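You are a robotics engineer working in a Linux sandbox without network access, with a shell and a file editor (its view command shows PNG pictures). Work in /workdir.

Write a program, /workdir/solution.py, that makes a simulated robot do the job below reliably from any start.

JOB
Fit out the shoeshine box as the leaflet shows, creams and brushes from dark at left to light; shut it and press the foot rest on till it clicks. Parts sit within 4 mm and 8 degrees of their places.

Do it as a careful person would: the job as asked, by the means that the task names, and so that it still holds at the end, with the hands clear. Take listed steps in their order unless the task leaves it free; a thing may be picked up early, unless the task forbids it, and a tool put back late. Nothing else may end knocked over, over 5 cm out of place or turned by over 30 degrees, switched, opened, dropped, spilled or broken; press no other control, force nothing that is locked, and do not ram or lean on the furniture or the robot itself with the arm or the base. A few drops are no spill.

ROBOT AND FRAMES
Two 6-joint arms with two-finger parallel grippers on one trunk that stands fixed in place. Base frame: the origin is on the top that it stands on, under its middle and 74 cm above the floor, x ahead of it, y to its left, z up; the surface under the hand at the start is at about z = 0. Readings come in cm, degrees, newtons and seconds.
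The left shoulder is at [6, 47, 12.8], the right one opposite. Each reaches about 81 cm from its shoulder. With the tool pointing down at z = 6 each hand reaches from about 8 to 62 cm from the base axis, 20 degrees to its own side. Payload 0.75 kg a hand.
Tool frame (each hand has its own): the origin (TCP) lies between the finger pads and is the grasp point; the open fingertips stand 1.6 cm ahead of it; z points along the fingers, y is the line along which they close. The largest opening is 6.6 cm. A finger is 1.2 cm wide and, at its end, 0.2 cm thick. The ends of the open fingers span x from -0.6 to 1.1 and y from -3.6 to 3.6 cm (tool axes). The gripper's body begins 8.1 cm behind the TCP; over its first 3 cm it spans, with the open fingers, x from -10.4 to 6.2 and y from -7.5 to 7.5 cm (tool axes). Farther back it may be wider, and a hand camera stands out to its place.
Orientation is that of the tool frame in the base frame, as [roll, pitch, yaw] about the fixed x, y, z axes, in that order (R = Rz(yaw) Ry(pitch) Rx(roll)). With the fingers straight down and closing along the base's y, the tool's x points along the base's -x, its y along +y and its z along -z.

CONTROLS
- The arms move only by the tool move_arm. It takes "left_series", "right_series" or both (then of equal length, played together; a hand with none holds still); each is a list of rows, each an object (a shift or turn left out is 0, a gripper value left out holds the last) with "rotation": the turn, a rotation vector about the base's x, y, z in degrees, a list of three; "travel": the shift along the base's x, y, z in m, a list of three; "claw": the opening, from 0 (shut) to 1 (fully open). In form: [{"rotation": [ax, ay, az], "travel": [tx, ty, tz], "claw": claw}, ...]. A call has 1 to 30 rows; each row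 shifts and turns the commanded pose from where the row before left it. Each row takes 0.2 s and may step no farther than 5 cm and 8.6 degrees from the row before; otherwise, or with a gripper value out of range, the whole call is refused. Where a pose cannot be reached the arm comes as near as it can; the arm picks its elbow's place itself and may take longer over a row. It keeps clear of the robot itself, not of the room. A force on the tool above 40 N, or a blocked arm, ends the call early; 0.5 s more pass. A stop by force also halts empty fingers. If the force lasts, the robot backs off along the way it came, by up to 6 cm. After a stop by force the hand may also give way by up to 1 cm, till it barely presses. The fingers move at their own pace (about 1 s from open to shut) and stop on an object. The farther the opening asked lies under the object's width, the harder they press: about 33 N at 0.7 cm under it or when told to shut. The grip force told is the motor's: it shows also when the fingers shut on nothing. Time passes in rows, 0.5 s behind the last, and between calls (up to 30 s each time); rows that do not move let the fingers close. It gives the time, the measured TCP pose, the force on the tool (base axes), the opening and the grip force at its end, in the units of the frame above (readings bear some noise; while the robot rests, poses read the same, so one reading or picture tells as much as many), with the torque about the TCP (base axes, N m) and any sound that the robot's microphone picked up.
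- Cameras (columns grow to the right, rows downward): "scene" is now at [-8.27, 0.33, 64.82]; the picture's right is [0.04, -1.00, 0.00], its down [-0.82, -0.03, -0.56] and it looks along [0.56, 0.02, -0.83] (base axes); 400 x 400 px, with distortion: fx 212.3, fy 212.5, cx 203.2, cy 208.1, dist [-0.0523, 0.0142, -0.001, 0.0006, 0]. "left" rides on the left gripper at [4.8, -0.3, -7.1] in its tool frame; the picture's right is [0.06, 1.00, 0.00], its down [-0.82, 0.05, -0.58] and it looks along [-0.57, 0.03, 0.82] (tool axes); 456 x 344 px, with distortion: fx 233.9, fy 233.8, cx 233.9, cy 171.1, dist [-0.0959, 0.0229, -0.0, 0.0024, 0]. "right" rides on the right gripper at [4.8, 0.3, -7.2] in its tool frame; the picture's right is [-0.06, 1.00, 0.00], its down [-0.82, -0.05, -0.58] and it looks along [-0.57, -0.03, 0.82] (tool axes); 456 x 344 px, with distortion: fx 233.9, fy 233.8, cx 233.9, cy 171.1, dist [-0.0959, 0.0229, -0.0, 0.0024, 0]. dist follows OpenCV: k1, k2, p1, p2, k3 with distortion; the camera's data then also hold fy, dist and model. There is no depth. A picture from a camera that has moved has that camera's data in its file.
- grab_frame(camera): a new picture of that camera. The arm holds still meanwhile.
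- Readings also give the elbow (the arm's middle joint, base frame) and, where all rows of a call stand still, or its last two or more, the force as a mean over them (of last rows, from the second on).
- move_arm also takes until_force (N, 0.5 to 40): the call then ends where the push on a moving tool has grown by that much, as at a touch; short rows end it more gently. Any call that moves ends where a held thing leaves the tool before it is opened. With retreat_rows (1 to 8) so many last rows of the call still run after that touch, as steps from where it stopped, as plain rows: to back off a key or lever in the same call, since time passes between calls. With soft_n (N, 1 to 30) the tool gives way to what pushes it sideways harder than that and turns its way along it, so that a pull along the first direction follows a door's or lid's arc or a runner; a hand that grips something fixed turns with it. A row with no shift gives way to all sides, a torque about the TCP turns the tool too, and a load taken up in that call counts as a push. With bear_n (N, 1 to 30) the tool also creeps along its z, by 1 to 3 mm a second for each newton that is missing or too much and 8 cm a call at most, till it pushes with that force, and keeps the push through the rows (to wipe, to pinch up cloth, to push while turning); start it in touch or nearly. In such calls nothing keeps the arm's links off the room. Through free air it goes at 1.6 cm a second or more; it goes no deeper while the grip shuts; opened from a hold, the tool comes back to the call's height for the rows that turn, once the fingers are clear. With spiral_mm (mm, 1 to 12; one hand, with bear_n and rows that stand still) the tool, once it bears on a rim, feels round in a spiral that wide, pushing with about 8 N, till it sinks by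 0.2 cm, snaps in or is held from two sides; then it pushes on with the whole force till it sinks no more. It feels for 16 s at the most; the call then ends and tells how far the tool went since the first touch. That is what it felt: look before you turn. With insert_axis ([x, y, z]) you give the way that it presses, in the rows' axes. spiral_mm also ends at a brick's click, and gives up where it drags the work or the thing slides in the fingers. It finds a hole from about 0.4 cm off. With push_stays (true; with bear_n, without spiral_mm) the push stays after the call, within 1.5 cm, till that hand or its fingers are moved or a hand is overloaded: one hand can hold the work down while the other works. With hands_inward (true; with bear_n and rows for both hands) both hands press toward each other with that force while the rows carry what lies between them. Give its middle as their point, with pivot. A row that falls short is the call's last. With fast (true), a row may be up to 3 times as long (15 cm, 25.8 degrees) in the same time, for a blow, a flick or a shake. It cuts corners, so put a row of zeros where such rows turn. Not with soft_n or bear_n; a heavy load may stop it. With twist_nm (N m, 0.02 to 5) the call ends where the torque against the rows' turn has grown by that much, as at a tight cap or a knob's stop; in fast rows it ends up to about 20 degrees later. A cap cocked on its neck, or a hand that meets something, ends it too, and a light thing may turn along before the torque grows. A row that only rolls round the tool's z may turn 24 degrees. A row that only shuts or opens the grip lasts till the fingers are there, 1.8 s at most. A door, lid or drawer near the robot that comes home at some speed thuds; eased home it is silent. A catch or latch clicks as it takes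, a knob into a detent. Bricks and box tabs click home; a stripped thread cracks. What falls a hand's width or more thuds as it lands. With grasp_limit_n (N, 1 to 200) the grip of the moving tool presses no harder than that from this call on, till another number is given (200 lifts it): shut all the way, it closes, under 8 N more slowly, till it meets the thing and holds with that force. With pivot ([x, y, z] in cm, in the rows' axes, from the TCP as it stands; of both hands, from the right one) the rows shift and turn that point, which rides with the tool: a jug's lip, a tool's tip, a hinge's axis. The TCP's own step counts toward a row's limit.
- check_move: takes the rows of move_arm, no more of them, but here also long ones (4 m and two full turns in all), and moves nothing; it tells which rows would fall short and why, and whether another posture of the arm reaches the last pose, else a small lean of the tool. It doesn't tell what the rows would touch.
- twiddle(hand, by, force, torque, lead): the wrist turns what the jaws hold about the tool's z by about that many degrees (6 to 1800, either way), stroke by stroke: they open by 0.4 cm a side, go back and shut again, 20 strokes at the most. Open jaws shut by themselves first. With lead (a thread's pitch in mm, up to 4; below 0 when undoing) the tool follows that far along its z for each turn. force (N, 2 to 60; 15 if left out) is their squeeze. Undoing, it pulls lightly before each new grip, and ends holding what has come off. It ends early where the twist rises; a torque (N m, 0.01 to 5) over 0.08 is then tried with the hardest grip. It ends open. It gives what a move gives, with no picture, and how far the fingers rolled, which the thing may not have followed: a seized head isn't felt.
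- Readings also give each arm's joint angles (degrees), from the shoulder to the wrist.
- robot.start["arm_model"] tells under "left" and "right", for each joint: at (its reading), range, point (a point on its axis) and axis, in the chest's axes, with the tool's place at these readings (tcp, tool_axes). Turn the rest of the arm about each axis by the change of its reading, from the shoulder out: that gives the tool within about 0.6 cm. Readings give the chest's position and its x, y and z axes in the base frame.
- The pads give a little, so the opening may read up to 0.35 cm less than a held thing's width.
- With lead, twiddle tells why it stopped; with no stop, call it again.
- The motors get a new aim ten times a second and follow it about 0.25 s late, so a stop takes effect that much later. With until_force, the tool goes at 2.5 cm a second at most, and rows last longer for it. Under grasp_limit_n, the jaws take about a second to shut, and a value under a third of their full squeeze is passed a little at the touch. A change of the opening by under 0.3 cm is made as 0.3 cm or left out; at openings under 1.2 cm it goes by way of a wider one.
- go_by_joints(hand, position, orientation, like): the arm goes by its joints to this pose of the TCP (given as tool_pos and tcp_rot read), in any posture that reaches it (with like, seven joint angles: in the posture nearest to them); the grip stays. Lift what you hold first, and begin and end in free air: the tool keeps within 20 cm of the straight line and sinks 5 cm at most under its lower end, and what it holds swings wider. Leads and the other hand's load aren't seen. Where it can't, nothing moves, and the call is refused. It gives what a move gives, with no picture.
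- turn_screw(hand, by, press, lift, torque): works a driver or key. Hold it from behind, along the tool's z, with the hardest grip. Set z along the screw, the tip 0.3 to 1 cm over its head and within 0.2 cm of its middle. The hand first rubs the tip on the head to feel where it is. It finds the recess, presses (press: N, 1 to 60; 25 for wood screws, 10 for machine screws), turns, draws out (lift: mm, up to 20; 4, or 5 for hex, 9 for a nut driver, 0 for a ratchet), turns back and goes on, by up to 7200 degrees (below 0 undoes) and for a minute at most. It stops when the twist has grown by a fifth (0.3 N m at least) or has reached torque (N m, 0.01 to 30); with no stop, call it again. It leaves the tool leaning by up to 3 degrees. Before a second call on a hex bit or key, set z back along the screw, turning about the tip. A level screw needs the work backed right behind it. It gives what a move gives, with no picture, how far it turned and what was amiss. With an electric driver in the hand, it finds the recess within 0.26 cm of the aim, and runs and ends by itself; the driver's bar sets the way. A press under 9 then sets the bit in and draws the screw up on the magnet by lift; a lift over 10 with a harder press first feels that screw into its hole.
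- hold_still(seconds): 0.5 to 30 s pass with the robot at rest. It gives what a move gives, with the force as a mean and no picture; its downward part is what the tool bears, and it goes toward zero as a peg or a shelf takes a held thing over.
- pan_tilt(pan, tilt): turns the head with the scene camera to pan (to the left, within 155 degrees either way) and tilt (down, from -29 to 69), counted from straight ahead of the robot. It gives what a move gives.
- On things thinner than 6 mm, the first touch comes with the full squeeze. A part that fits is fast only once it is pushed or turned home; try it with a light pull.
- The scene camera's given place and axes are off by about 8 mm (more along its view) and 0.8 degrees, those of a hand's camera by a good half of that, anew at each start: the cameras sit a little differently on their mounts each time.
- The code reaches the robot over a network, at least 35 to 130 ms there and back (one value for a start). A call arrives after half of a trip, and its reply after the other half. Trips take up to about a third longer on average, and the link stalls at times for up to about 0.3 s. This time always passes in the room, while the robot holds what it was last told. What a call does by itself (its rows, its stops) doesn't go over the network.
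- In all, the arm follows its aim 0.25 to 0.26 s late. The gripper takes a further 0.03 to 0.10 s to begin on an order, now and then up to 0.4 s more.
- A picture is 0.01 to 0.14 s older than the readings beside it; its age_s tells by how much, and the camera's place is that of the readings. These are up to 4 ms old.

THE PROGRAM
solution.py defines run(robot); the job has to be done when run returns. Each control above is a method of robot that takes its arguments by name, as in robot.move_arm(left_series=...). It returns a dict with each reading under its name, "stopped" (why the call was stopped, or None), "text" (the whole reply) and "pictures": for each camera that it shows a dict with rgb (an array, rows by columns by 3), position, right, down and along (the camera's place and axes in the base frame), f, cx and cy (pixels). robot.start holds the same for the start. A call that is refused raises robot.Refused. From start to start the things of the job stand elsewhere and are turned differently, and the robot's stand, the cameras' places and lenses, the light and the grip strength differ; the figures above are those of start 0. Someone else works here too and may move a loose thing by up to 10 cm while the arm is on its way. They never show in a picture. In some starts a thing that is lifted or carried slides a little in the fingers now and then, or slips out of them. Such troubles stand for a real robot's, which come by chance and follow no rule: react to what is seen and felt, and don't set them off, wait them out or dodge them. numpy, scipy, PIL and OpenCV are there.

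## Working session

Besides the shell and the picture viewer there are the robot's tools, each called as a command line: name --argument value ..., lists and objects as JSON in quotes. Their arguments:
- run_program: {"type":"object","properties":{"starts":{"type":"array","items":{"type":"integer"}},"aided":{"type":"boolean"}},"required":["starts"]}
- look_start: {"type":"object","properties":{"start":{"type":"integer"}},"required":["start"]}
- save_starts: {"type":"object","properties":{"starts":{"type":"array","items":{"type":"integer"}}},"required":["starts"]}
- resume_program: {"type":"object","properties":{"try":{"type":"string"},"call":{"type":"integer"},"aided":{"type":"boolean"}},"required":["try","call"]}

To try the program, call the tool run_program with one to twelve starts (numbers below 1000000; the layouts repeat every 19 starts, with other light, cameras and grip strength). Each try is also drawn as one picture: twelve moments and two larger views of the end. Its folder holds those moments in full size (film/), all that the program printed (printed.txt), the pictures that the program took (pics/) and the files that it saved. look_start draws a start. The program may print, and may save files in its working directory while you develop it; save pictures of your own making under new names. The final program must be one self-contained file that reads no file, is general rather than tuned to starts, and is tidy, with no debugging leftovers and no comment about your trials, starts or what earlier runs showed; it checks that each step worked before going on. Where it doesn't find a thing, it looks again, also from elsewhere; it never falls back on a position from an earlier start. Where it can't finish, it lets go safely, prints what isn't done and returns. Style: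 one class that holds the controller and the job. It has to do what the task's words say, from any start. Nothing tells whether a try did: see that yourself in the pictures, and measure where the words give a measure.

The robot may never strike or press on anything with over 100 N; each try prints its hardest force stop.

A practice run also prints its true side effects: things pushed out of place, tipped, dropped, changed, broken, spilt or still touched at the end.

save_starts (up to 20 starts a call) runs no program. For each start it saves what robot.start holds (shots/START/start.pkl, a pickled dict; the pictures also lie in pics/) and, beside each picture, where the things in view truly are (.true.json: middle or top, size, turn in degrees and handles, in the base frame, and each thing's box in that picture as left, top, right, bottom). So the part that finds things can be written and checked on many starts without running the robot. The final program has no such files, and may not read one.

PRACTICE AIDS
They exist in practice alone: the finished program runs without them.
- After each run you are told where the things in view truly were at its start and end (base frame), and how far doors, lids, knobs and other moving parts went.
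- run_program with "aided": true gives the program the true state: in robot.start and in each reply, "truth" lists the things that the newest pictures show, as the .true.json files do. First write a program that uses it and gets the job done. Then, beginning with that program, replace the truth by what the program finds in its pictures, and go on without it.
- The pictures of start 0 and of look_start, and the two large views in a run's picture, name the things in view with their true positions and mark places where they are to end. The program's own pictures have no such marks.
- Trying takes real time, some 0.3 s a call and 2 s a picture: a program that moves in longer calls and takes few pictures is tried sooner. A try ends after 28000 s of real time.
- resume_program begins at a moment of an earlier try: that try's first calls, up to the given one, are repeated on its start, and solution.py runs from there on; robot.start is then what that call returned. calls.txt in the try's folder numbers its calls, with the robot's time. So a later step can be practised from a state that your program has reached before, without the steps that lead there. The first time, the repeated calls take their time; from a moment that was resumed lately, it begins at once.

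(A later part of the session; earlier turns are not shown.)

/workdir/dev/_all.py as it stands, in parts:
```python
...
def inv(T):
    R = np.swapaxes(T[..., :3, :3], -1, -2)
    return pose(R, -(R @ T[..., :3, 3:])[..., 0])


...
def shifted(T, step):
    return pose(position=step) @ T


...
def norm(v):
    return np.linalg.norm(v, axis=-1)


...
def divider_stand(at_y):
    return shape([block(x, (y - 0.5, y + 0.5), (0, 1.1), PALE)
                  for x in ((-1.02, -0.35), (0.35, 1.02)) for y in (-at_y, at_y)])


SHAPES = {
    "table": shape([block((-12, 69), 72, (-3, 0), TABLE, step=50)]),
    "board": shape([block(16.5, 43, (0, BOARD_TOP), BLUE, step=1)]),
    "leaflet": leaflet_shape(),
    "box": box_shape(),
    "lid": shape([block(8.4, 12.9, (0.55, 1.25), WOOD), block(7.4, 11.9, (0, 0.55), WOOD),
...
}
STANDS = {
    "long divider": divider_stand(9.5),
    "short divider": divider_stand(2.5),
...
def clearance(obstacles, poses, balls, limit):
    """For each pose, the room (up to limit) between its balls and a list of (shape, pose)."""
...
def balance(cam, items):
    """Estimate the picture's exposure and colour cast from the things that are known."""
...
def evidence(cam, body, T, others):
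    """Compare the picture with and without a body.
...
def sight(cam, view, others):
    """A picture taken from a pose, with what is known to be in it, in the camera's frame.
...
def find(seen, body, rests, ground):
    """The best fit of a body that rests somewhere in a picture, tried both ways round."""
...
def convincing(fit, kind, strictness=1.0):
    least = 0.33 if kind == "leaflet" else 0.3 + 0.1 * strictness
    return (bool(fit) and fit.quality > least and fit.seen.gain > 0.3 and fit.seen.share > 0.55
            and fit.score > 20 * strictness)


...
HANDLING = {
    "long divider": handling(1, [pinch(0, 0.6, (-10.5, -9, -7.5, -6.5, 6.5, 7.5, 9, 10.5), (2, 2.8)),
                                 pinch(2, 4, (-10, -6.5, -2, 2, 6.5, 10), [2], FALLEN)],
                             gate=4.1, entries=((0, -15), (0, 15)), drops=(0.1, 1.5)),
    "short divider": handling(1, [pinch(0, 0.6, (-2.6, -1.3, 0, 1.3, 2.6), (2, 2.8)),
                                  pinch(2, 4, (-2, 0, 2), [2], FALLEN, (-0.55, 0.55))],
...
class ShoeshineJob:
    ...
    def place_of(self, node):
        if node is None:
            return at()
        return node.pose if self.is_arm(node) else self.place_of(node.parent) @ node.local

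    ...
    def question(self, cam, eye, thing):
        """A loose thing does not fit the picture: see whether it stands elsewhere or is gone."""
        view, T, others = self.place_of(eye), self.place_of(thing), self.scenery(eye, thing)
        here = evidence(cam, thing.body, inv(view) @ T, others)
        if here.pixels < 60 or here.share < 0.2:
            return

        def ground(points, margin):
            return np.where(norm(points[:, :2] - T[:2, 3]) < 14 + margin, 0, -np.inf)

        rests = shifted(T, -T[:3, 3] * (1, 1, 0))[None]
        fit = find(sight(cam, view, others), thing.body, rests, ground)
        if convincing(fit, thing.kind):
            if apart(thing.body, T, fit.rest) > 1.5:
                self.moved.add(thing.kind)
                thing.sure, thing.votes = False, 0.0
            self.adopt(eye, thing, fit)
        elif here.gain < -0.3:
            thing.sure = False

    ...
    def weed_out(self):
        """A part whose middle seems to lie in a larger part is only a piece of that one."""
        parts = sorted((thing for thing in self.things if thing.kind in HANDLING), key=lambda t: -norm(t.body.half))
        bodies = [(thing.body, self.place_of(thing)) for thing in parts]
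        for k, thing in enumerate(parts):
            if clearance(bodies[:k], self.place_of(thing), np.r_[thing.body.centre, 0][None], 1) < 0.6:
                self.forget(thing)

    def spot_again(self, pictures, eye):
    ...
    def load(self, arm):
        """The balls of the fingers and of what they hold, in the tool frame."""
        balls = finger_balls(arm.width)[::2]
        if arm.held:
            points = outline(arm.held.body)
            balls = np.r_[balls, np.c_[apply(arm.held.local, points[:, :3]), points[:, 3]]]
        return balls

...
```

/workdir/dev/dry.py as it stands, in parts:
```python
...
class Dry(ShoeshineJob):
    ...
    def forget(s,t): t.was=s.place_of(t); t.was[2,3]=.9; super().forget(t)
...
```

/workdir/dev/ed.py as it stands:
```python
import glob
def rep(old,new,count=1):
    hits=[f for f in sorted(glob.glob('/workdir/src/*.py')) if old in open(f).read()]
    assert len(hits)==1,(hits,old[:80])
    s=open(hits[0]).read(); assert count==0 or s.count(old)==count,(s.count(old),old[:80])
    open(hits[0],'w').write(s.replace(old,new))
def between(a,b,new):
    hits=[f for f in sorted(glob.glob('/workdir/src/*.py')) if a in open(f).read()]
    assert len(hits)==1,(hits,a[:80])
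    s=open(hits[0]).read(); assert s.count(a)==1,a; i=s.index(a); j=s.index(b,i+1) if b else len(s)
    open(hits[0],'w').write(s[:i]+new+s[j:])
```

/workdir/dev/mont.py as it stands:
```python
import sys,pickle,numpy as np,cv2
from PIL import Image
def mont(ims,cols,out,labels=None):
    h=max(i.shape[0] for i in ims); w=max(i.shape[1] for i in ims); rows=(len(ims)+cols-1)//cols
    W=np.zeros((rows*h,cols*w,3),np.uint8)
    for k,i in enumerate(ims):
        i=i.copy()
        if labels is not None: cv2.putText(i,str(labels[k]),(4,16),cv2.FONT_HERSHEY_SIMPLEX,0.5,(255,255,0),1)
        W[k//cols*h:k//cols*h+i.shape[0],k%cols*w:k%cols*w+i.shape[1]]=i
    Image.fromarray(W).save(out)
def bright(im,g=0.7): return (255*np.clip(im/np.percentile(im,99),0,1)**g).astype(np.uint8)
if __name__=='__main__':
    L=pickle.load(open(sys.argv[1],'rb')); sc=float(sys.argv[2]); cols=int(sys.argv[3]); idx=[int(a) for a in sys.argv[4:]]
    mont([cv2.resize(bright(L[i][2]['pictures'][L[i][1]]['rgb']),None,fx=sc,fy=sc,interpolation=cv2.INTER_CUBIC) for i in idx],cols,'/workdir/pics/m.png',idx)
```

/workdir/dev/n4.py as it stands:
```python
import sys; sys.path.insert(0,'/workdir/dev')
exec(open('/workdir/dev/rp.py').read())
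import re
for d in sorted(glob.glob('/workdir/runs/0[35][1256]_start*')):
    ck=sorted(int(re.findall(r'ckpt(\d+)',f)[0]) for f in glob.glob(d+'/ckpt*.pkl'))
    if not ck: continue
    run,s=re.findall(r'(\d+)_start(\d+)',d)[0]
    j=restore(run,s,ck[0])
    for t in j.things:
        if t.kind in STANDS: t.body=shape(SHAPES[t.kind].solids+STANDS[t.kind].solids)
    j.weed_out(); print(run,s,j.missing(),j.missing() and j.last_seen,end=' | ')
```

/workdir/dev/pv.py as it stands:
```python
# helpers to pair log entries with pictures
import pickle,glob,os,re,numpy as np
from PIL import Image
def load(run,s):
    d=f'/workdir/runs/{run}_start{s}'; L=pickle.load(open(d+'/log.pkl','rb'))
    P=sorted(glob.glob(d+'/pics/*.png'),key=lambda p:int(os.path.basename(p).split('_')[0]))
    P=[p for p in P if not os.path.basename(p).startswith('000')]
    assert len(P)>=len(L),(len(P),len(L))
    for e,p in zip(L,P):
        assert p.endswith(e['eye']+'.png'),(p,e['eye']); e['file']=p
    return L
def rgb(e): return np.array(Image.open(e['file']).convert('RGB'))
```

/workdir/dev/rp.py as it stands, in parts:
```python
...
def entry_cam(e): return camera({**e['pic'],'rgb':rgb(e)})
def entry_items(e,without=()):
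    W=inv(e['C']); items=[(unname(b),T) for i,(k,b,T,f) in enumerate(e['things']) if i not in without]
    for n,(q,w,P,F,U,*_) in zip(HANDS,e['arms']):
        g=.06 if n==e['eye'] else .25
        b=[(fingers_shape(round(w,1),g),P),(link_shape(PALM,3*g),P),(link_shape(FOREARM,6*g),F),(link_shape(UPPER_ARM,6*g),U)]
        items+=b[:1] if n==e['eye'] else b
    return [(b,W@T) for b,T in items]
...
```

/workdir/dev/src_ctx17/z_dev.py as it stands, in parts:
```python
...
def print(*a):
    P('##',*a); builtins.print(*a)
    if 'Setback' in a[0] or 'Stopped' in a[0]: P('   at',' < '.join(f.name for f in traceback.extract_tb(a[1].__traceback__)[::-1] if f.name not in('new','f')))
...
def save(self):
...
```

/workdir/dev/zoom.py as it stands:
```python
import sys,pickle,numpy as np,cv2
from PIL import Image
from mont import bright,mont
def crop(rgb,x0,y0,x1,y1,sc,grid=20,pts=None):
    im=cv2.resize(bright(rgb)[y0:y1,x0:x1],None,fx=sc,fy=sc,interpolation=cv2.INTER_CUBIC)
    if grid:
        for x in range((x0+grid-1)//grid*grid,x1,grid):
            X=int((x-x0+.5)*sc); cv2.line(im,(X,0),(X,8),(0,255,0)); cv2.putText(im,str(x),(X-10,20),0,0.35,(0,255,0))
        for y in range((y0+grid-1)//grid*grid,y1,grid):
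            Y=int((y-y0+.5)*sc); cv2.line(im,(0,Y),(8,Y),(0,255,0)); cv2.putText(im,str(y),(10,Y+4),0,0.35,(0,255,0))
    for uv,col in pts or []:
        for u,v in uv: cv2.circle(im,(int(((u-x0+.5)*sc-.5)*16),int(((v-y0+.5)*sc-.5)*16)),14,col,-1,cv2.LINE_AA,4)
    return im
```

```bash
cd /workdir && cat dev/lib.py | head -40; for d in runs/*_start*; do if [ -f $d/log.pkl ] && [ -d $d/pics ] && [ $(ls $d/pics | wc -l) -gt 6 ]; then echo -n "$(basename $d) "; fi; done; echo; grep -H "found .* cream" runs/*/dev.txt | awk -F'[][]' '{split($2,a," "); k=($1 ~ /black/)?30.5:(($1 ~ /brown/)?38.5:22.5); d=a[2]-k; if (d>2||d<-2) print}'; grep -H "adopt .* cream \[" runs/*/dev.txt | grep -v together | awk -F'[][]' '{split($2,a," "); k=($1 ~ /black/)?30.5:(($1 ~ /brown/)?38.5:22.5); d=a[2]-k; n++; if (d>5||d<-5) print} END{print n}' | cut -c1-160
```

```text
import sys,pickle,json,time,glob,os
_src=''.join(open(f).read() for f in sorted(glob.glob('/workdir/src/[a-y]_*.py')))
open('/workdir/dev/_all.py','w').write(_src)
exec(compile(_src,'/workdir/dev/_all.py','exec'))
from zoom import crop
from mont import mont
np.set_printoptions(precision=2,suppress=True,linewidth=220)
def start(s): return pickle.load(open(f'/workdir/shots/{s}/start.pkl','rb'))
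def truth(s): return json.load(open(f'/workdir/shots/{s}/pics/000_scene.true.json'))['things']
LAYOUT=[('table',0,0,0,0),('board',50.5,3.85,0,0),('box',47,-.5,.9,0),('lid',50.5,-29.8,.9,90),('long divider',63,-1,.9,0),('short divider',39,21,.9,90),('short divider',39,26,.9,90),('short divider',39,31,.9,90),('black cream',49,30.5,.9,0),('brown cream',49,38.5,.9,0),('white cream',49,22.5,.9,0),('black brush',63.2,37.5,.9,0),('cream brush',56,37.5,.9,0),('dauber',56.5,21,.9,0),('dauber',56.5,27,.9,0),('shoe horn',39,39,.9,0),('foot rest',63.3,23.1,.9,0)]
def leaflet(s):
    t=[t for t in truth(s) if 'leaflet' in t['name']][0]; return at(*t['centre'][:2],0,t['yaw']-90)
def layout(s): return [(k,at(*v)) for k,*v in LAYOUT]+[('leaflet',leaflet(s))]
def draw(rgb,fits,box=None,sc=1):
    pts=[]
    for f in fits:
        if f is not None: e=f.edges; pts+=[(e.pixel[e.found>0.4],(0,255,0)),(e.pixel[e.found<=0.4],(255,0,255))]
    return crop(rgb,*(box or (0,0,rgb.shape[1],rgb.shape[0])),sc,0,pts)
027_start67 027_start70 027_start74 027_start75 027_start76 027_start77 027_start78 027_start79 027_start80 027_start81 030_start10 030_start500 030_start501 030_start502 030_start503 030_start508 030_start536 030_start66 030_start68 030_start71 030_start76 030_start77 031_start70 031_start76 031_start77 031_start81 031_start82 031_start83 031_start84 031_start85 032_start77 032_start81 032_start86 032_start87 032_start88 032_start89 032_start90 032_start91 035_start102 035_start500 035_start501 035_start502 035_start503 035_start508 035_start68 035_start71 035_start76 035_start77 035_start87 035_start88 038_start101 038_start111 038_start116 053_start118 053_start137 053_start80 053_start99 055_start12 055_start142 055_start5 055_start60 056_start12 056_start123 056_start124 056_start125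 056_start126 056_start127 056_start128 056_start129 056_start130 056_start131 056_start142 056_start85 
runs/055_start5/dev.txt: found black cream [49.2 22.5 13.3] votes 0
runs/027_start76/dev.txt: adopt 20 left black cream [49.9 36.8  0.9 -0.  -0.  43.1] q0.69 g1.1 sh0.97 sc33
runs/027_start76/dev.txt: adopt 20 left white cream [49.8 27.9  0.9  0.  -0.  54.5] q0.57 g2.4 sh0.57 sc33
runs/027_start80/dev.txt: adopt 322 left brown cream [48.  28.7  0.9 -0.   0.  27. ] q0.81 g1.8 sh1.00 sc83
runs/055_start5/dev.txt: adopt 10 right black cream [49.6 22.8  0.9  0.  -0.  12.8] q0.75 g1.6 sh0.74 sc40
414
```

```bash
cd /workdir && cat > dev/k1.py <<'E'
import sys; sys.path.insert(0,'/workdir/dev')
exec(open('/workdir/dev/rp.py').read())
L=load('055',5)
ims=[rgb(e) for e in L[1:3]]
Image.fromarray(np.hstack(ims)).resize((1824,688),Image.LANCZOS).save('/workdir/dev/k1.png')
E
python3 dev/k1.py
```

```text
Traceback (most recent call last):
  File "/workdir/dev/k1.py", line 5, in <module>
    Image.fromarray(np.hstack(ims)).resize((1824,688),Image.LANCZOS).save('/workdir/dev/k1.png')
    ^^^^^
NameError: name 'Image' is not defined
```

View /workdir/dev/k1.png

```text
The path /workdir/dev/k1.png does not exist. Please provide a valid path.
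```

```bash
cd /workdir && sed -i 's/^L=load/from PIL import Image\nL=load/' dev/k1.py && python3 dev/k1.py
```

```text
(no output)
```

View /workdir/dev/k1.png

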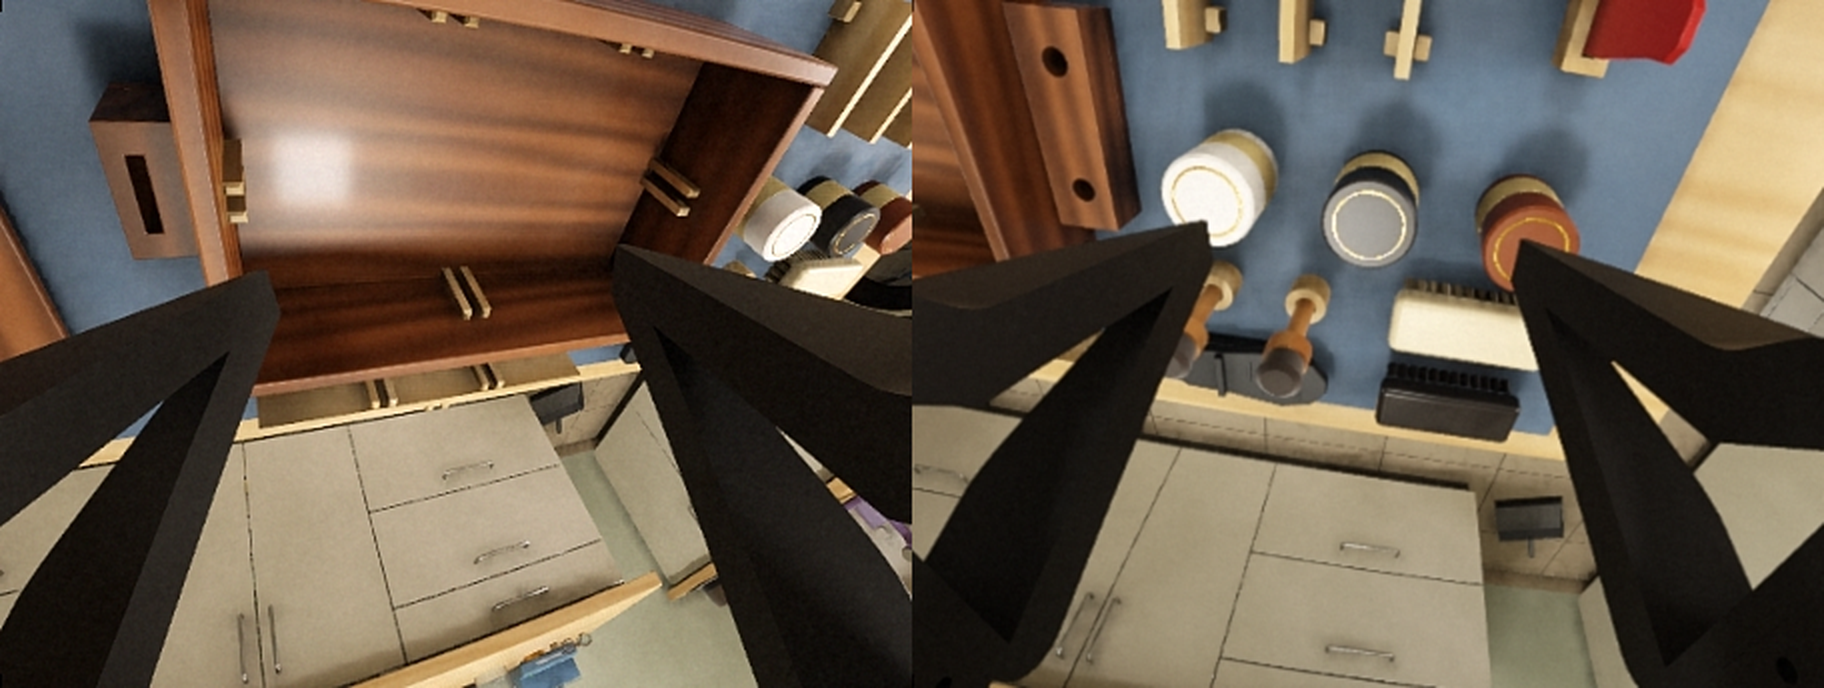

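```bash
cd /workdir && grep -n -A22 "^COLOURS" src/c_vision.py | cut -c1-150; cat > dev/k2.py <<'E'
import sys; sys.path.insert(0,'/workdir/dev')
exec(open('/workdir/dev/rp.py').read())
import re
KINDS=['black cream','brown cream','white cream']; YS=[30.5,38.5,22.5]
out=[]
for d in sorted(glob.glob('/workdir/runs/0[35]*_start*'))[int(sys.argv[1])::2]:
    if not os.path.exists(d+'/log.pkl'): continue
    run,s=re.findall(r'(\d+)_start(\d+)',d)[0]
    try: L=load(run,s)
    except Exception as x: continue
    for e in L[:14]:
        if e['eye']=='scene': continue
        cam=None
        for i,(k,b,T,q) in enumerate(e['things']):
            if k in KINDS and abs(T[0,3]-49)<1.5:
                true=[j for j,y in enumerate(YS) if abs(T[1,3]-y)<1.5]
                if not true: continue
                if cam is None: cam=entry_cam(e); balance(cam,entry_items(e))
                same=[j for j,t in enumerate(e['things']) if t[0] in KINDS and norm(t[2][:3,3]-T[:3,3])<2]
                ev=[evidence(cam,SHAPES[c],inv(e['C'])@T,entry_items(e,same)) for c in KINDS]
                if ev[0].share>.55 and ev[0].pixels>60: out.append((run,s,e['n'],e['eye'],true[0],ev[0].pixels,*[v.gain for v in ev]))
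pickle.dump(out,open('/workdir/dev/k2_%s.pkl'%sys.argv[1],'wb'))
E
(OMP_NUM_THREADS=1 python3 dev/k2.py 0 & OMP_NUM_THREADS=1 python3 dev/k2.py 1; wait); python3 - <<'E'
import pickle,numpy as np
o=pickle.load(open('/workdir/dev/k2_0.pkl','rb'))+pickle.load(open('/workdir/dev/k2_1.pkl','rb'))
np.set_printoptions(precision=2,suppress=True,linewidth=200)
for t in range(3):
    g=np.array([x[6:] for x in o if x[4]==t]); print('true',t,len(g))
    for c in range(3): print('   as',c,np.percentile(g[:,c],[0,1,10,50,90,99,100]),'margin',np.percentile(g[:,t]-g[:,c],[0,1,10,50]))
print([ (x[:6],np.round(x[6:],1)) for x in o if np.argmax(x[6:])!=x[4]])
print([ (x[:6],np.round(x[6:],1)) for x in o if x[:2]==('055','5')])
E
```

```text
12:COLOURS = np.array([
13-    (4.71, -0.26, 0.02, 0.25, 0.06, 0.025, -0.02),
14-    (5.13, 0.38, 0.11, 0.31, 0.11, 0.04, -0.35),
15-    (4.34, 0.66, -0.02, 0.47, 0.16, 0.04, -0.28),
16-    (4.70, 0.50, 0.12, 0.52, 0.10, 0.035, -0.28),
17-    (4.00, 0.09, 0.01, 0.52, 0.09, 0.03, -0.03),
18-    (4.70, 0.66, -0.05, 0.39, 0.14, 0.07, -0.55),
19-    (5.40, 0.02, 0.02, 0.22, 0.06, 0.025, -0.22),
20-    (5.33, 0.12, 0.05, 0.20, 0.06, 0.025, -0.43),
21-    (3.80, 0.06, 0.01, 0.46, 0.08, 0.025, -0.05),
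22-    (4.19, 1.20, -0.60, 0.30, 0.20, 0.12, -0.15),
23-    (4.60, 0.79, 0.13, 0.35, 0.10, 0.04, -0.20),
24-    (4.10, 1.20, 0.40, 0.50, 0.30, 0.22, -0.04),
25-    (5.04, 0.10, 0.03, 0.40, 0.08, 0.03, -0.15),
26-    (3.50, 0.80, -0.02, 0.55, 0.20, 0.06, -0.10),
27-    (3.67, 0.11, 0.03, 0.60, 0.10, 0.03, -0.02),
28-    (4.70, 0.25, 0.04, 0.70, 0.40, 0.12, 0.00)], np.float32)
29-
30-
31-def camera(picture):
32-    rgb = picture["rgb"].astype(np.float32) + DARK_OFFSET
33-    grey = rgb.mean(2)
34-    smooth = (cv2.GaussianBlur(grey, (0, 0), 0.5)[..., None]
true 0 234
   as 0 [1.28 1.36 1.5  1.82 2.13 2.49 2.6 ] margin [0. 0. 0. 0.]
   as 1 [-0.06 -0.03  0.08  0.42  0.58  0.79  1.01] margin [0.62 0.77 1.11 1.38]
   as 2 [-0.06 -0.04  0.14  0.45  1.17  2.38  2.7 ] margin [-0.95 -0.71  0.67  1.3 ]
true 1 201
   as 0 [-0.09  0.    0.31  0.53  0.69  0.79  0.84] margin [-0.27  0.34  0.66  1.22]
   as 1 [-0.36  0.88  1.19  1.75  2.04  2.12  2.22] margin [0. 0. 0. 0.]
   as 2 [0.   0.01 0.26 0.5  0.67 0.91 1.41] margin [-1.28 -0.04  0.67  1.24]
true 2 206
   as 0 [0.42 0.52 0.93 1.42 1.66 1.76 1.77] margin [1.19 1.45 1.96 2.6 ]
   as 1 [-0.12  0.26  0.52  0.82  1.11  1.33  1.37] margin [2.08 2.24 2.53 3.16]
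   as 2 [2.74 3.09 3.37 4.03 4.57 4.9  4.97] margin [0. 0. 0. 0.]
[(('030', '10', 13, 'right', 0, 357), array([1.4, 0.1, 2.3])), (('030', '503', 31, 'right', 0, 587), array([1.7, 0.1, 2.1])), (('030', '503', 34, 'left', 1, 2224), array([0.8, 1.1, 1.4])), (('031', '82', 27, 'right', 0, 304), array([1.8, 0.3, 2.1])), (('053', '80', 24, 'left', 0, 2848), array([1.9, 0.4, 2.7])), (('030', '77', 13, 'right', 0, 338), array([1.7, 0.2, 2.7])), (('031', '81', 13, 'right', 0, 697), array([1.4, 0.1, 1.5])), (('031', '85', 18, 'right', 1, 278), array([-0.1, -0.4,  0.9])), (('031', '85', 32, 'right', 0, 538), array([1.9, 0.1, 1.9])), (('031', '85', 40, 'left', 0, 2716), array([2. , 0.2, 2.4])), (('032', '81', 13, 'right', 0, 677), array([1.3, 0.1, 1.5])), (('035', '102', 23, 'right', 0, 569), array([1.4, 0.1, 2. ])), (('035', '503', 35, 'right', 1, 985), array([0.5, 1.1, 1.1])), (('035', '68', 17, 'right', 0, 533), array([1.7, 0.1, 1.9])), (('038', '111', 17, 'right', 0, 1158), array([1.7, 0.5, 2. ])), (('053', '99', 22, 'left', 0, 2788), array([2. , 0.5, 2.4])), (('056', '85', 27, 'right', 0, 565), array([1.7, 0.1, 1.9]))]
[(('055', '5', 13, 'left', 2, 2300), array([1.1, 0.9, 4.4])), (('055', '5', 19, 'left', 2, 1734), array([1.4, 0.8, 3.4])), (('055', '5', 19, 'left', 2, 1737), array([1.4, 0.8, 3.4])), (('055', '5', 19, 'left', 1, 3264), array([0.6, 1.7, 0.5])), (('055', '5', 21, 'left', 2, 862), array([1.7, 1.1, 3.8])), (('055', '5', 21, 'left', 2, 865), array([1.7, 1.1, 3.8])), (('055', '5', 21, 'left', 1, 1195), array([0.6, 1.8, 0.6])), (('055', '5', 23, 'left', 2, 2376), array([1.1, 0.7, 4.4])), (('055', '5', 23, 'left', 2, 2380), array([1.1, 0.7, 4.4])), (('055', '5', 25, 'left', 2, 2856), array([0.5, 0.5, 4.7])), (('055', '5', 25, 'left', 2, 2844), array([0.5, 0.5, 4.7]))]
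```

```bash
cd /workdir && sed -e "s/^KINDS=.*/KINDS=['black brush','cream brush']; YS=[63.2,56]/" -e 's/abs(T\[0,3\]-49)<1.5/abs(T[1,3]-37.5)<1.5/' -e 's/abs(T\[1,3\]-y)<1.5/abs(T[0,3]-y)<1.5/' -e 's/k2_/k3_/' dev/k2.py > dev/k3.py
(OMP_NUM_THREADS=1 python3 dev/k3.py 0 & OMP_NUM_THREADS=1 python3 dev/k3.py 1; wait); python3 - <<'E'
import pickle,numpy as np
o=pickle.load(open('/workdir/dev/k3_0.pkl','rb'))+pickle.load(open('/workdir/dev/k3_1.pkl','rb'))
np.set_printoptions(precision=2,suppress=True,linewidth=200)
for t in range(2):
    g=np.array([x[6:] for x in o if x[4]==t]); print('true',t,len(g))
    for c in range(2): print('   as',c,np.percentile(g[:,c],[0,1,10,50,90,99,100]),'margin',np.percentile(g[:,t]-g[:,c],[0,1,10,50]))
print([ (x[:6],np.round(x[6:],1)) for x in o if np.argmax(x[6:])!=x[4]])
E
grep -n "convincing\|judge(" src/*.py; grep -n "^WANTED\|^LARGE\|^STEPS\|^HANDLING" -A3 src/e_plan.py | head -50
```

```text
true 0 197
   as 0 [1.48 1.54 1.82 2.46 3.13 3.41 3.45] margin [0. 0. 0. 0.]
   as 1 [-0.6  -0.57 -0.42 -0.11  0.1   0.67  0.79] margin [1.42 1.74 2.03 2.64]
true 1 226
   as 0 [0.13 0.21 0.31 0.49 0.67 0.91 0.97] margin [1.29 1.65 2.21 3.34]
   as 1 [1.84 2.08 2.76 3.83 4.91 5.35 5.39] margin [0. 0. 0. 0.]
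[]
src/d_find.py:209:def judge(seen, body, rest, doubt=None):
src/d_find.py:225:            fits.append(judge(seen, body, polish(seen, body, rest) if size > 20 or not rank else rest))
src/d_find.py:241:    fits = [fit for seen in sights if (fit := judge(seen, body, T, blur)) and fit.seen.pixels > 40]
src/d_find.py:267:def convincing(fit, kind, strictness=1.0):
src/f_job.py:294:        if convincing(fit, thing.kind):
src/f_job.py:340:            kinds = sorted((k for k in kinds if convincing(fits[k], k)), key=lambda k: -fits[k].score)
src/f_job.py:374:        fit, two_ways = judge(seen, thing.body, T), apart(thing.body, T, turned_round(thing.body, T)) > 0.6
src/f_job.py:375:        turned = two_ways and judge(seen, thing.body, turned_round(thing.body, T))
src/f_job.py:381:        thing.sure = convincing(fit, thing.kind, 0.6) and (not two_ways or thing.votes > 0.1 * fit.score)
33:HANDLING = {
34-    "long divider": handling(1, [pinch(0, 0.6, (-10.5, -9, -7.5, -6.5, 6.5, 7.5, 9, 10.5), (2, 2.8)),
35-                                 pinch(2, 4, (-10, -6.5, -2, 2, 6.5, 10), [2], FALLEN)],
36-                             gate=4.1, entries=((0, -15), (0, 15)), drops=(0.1, 1.5)),
--
55:STEPS = (
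56-    ("long divider", "box", at(0, 0, 0.8)),
57-    ("short divider", "box", at(-3.9, -4, 0.8, 90)),
58-    ("short divider", "box", at(-3.9, 4, 0.8, 90)),
--
72:LARGE = ("board", "leaflet", "box", "lid")
73:WANTED = Counter(["board", "leaflet", "box"] + [kind for kind, _, _ in STEPS])
74-
75-LOWEST = np.array([-170, -60, 27, -168, 12, -168])
76-HIGHEST = np.array([170, 67, 150, 168, 108, 168])
```

```bash
cd /workdir && python3 - <<'E'
exec(open('dev/ed.py').read())
rep('''STANDS = {
    "long divider": divider_stand(9.5),''','''LOOK_ALIKES = (("black cream", "brown cream", "white cream"), ("black brush", "cream brush"))
STANDS = {
    "long divider": divider_stand(9.5),''')
rep('''def convincing(fit, kind, strictness=1.0):
    least = 0.33 if kind == "leaflet" else 0.3 + 0.1 * strictness
    return (bool(fit) and fit.quality > least and fit.seen.gain > 0.3 and fit.seen.share > 0.55
            and fit.score > 20 * strictness)''','''def convincing(seen, fit, kind, strictness=1.0):
    """Whether a fit is good, and better than that of the same form in another colour."""
    least = 0.33 if kind == "leaflet" else 0.3 + 0.1 * strictness
    rivals = [SHAPES[other] for group in LOOK_ALIKES if kind in group for other in group if other != kind]
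    return (bool(fit) and fit.quality > least and fit.seen.gain > 0.3 and fit.seen.share > 0.55
            and fit.score > 20 * strictness
            and all(evidence(seen.cam, rival, fit.pose, seen.others).gain < fit.seen.gain for rival in rivals))''')
rep('''        rests = shifted(T, -T[:3, 3] * (1, 1, 0))[None]
        fit = find(sight(cam, view, others), thing.body, rests, ground)
        if convincing(fit, thing.kind):''','''        seen, rests = sight(cam, view, others), shifted(T, -T[:3, 3] * (1, 1, 0))[None]
        fit = find(seen, thing.body, rests, ground)
        if convincing(seen, fit, thing.kind):''')
rep("if convincing(fits[k], k))","if convincing(seen, fits[k], k))")
rep("thing.sure = convincing(fit, thing.kind, 0.6)","thing.sure = convincing(seen, fit, thing.kind, 0.6)")
rep('''        """A part whose middle seems to lie in a larger part is only a piece of that one."""
        parts = sorted((thing for thing in self.things if thing.kind in HANDLING), key=lambda t: -norm(t.body.half))
        bodies = [(thing.body, self.place_of(thing)) for thing in parts]
        for k, thing in enumerate(parts):
            if clearance(bodies[:k], self.place_of(thing), np.r_[thing.body.centre, 0][None], 1) < 0.6:
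                self.forget(thing)
''','''        """Forget each part whose middle seems to lie in another one that is no smaller."""
        parts = [thing for thing in self.things if thing.kind in HANDLING]
        for thing in parts:
            others = [(other.body, self.place_of(other)) for other in parts
                      if other is not thing and norm(other.body.half) >= norm(thing.body.half)]
            if clearance(others, self.place_of(thing), np.r_[thing.body.centre, 0][None], 1) < 0.6:
                self.forget(thing)
''')
E
awk 'length>120{print FILENAME": "FNR}' src/[a-y]*.py; python3 dev/n4.py; echo; grep -n "convincing" dev/dry.py dev/fuzz.py; time python3 dev/dry.py 3 | tail -5
```

```text
031 70 [] [] | 031 76 [] [] | 031 77 [] [] | 031 81 [] [] | 031 82 [] [] | 031 83 [] [] | 031 84 [] [] | 031 85 ['short divider'] [63.32  6.55  2.89] | 032 77 [] [] | 032 81 [] [] | 032 86 [] [] | 032 87 [] [] | 032 88 [] [] | 032 89 [] [] | 032 90 [] [] | 032 91 [] [] | 035 102 [] [] | 035 500 [] [] | 035 501 [] [] | 035 502 [] [] | 035 503 [] [] | 035 508 [] [] | 035 68 [] [] | 035 71 [] [] | 035 76 [] [] | 035 77 [] [] | 035 87 [] [] | 035 88 [] [] | 055 12 ['short divider'] [63.14  6.75  2.9 ] | 055 142 ['short divider'] [63.28 -0.17  2.89] | 055 5 ['black cream', 'white cream'] [49.25 22.52  3.51] | 055 60 [] [] | 056 12 [] [] | 056 123 [] [] | 056 124 [] [] | 056 125 [] [] | 056 126 [] [] | 056 127 [] [] | 056 128 [] [] | 056 129 [] [] | 056 130 [] [] | 056 131 [] [] | 056 142 [] [] | 056 85 [] [] | 
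3  0:RL(5.2) 1:LRLR(8.0) 2:L(0.5 d1.5) 3:LR(5.6 d1.5) 4:LRLR(8.5) 5:L(0.8) 6:L(0.8) 7:LR(4.7 d0.7) 8:L(1.4 d0.7) 9:RR(0.0) 10:L(2.1) 11:L(0.2) 12:L(0.2) 13:LR(3.9) | arm 2.7@5 palm 1.2@3 t 795 pics 182 cpu 37
real	0m37.432s
user	0m47.144s
sys	0m1.500s
```

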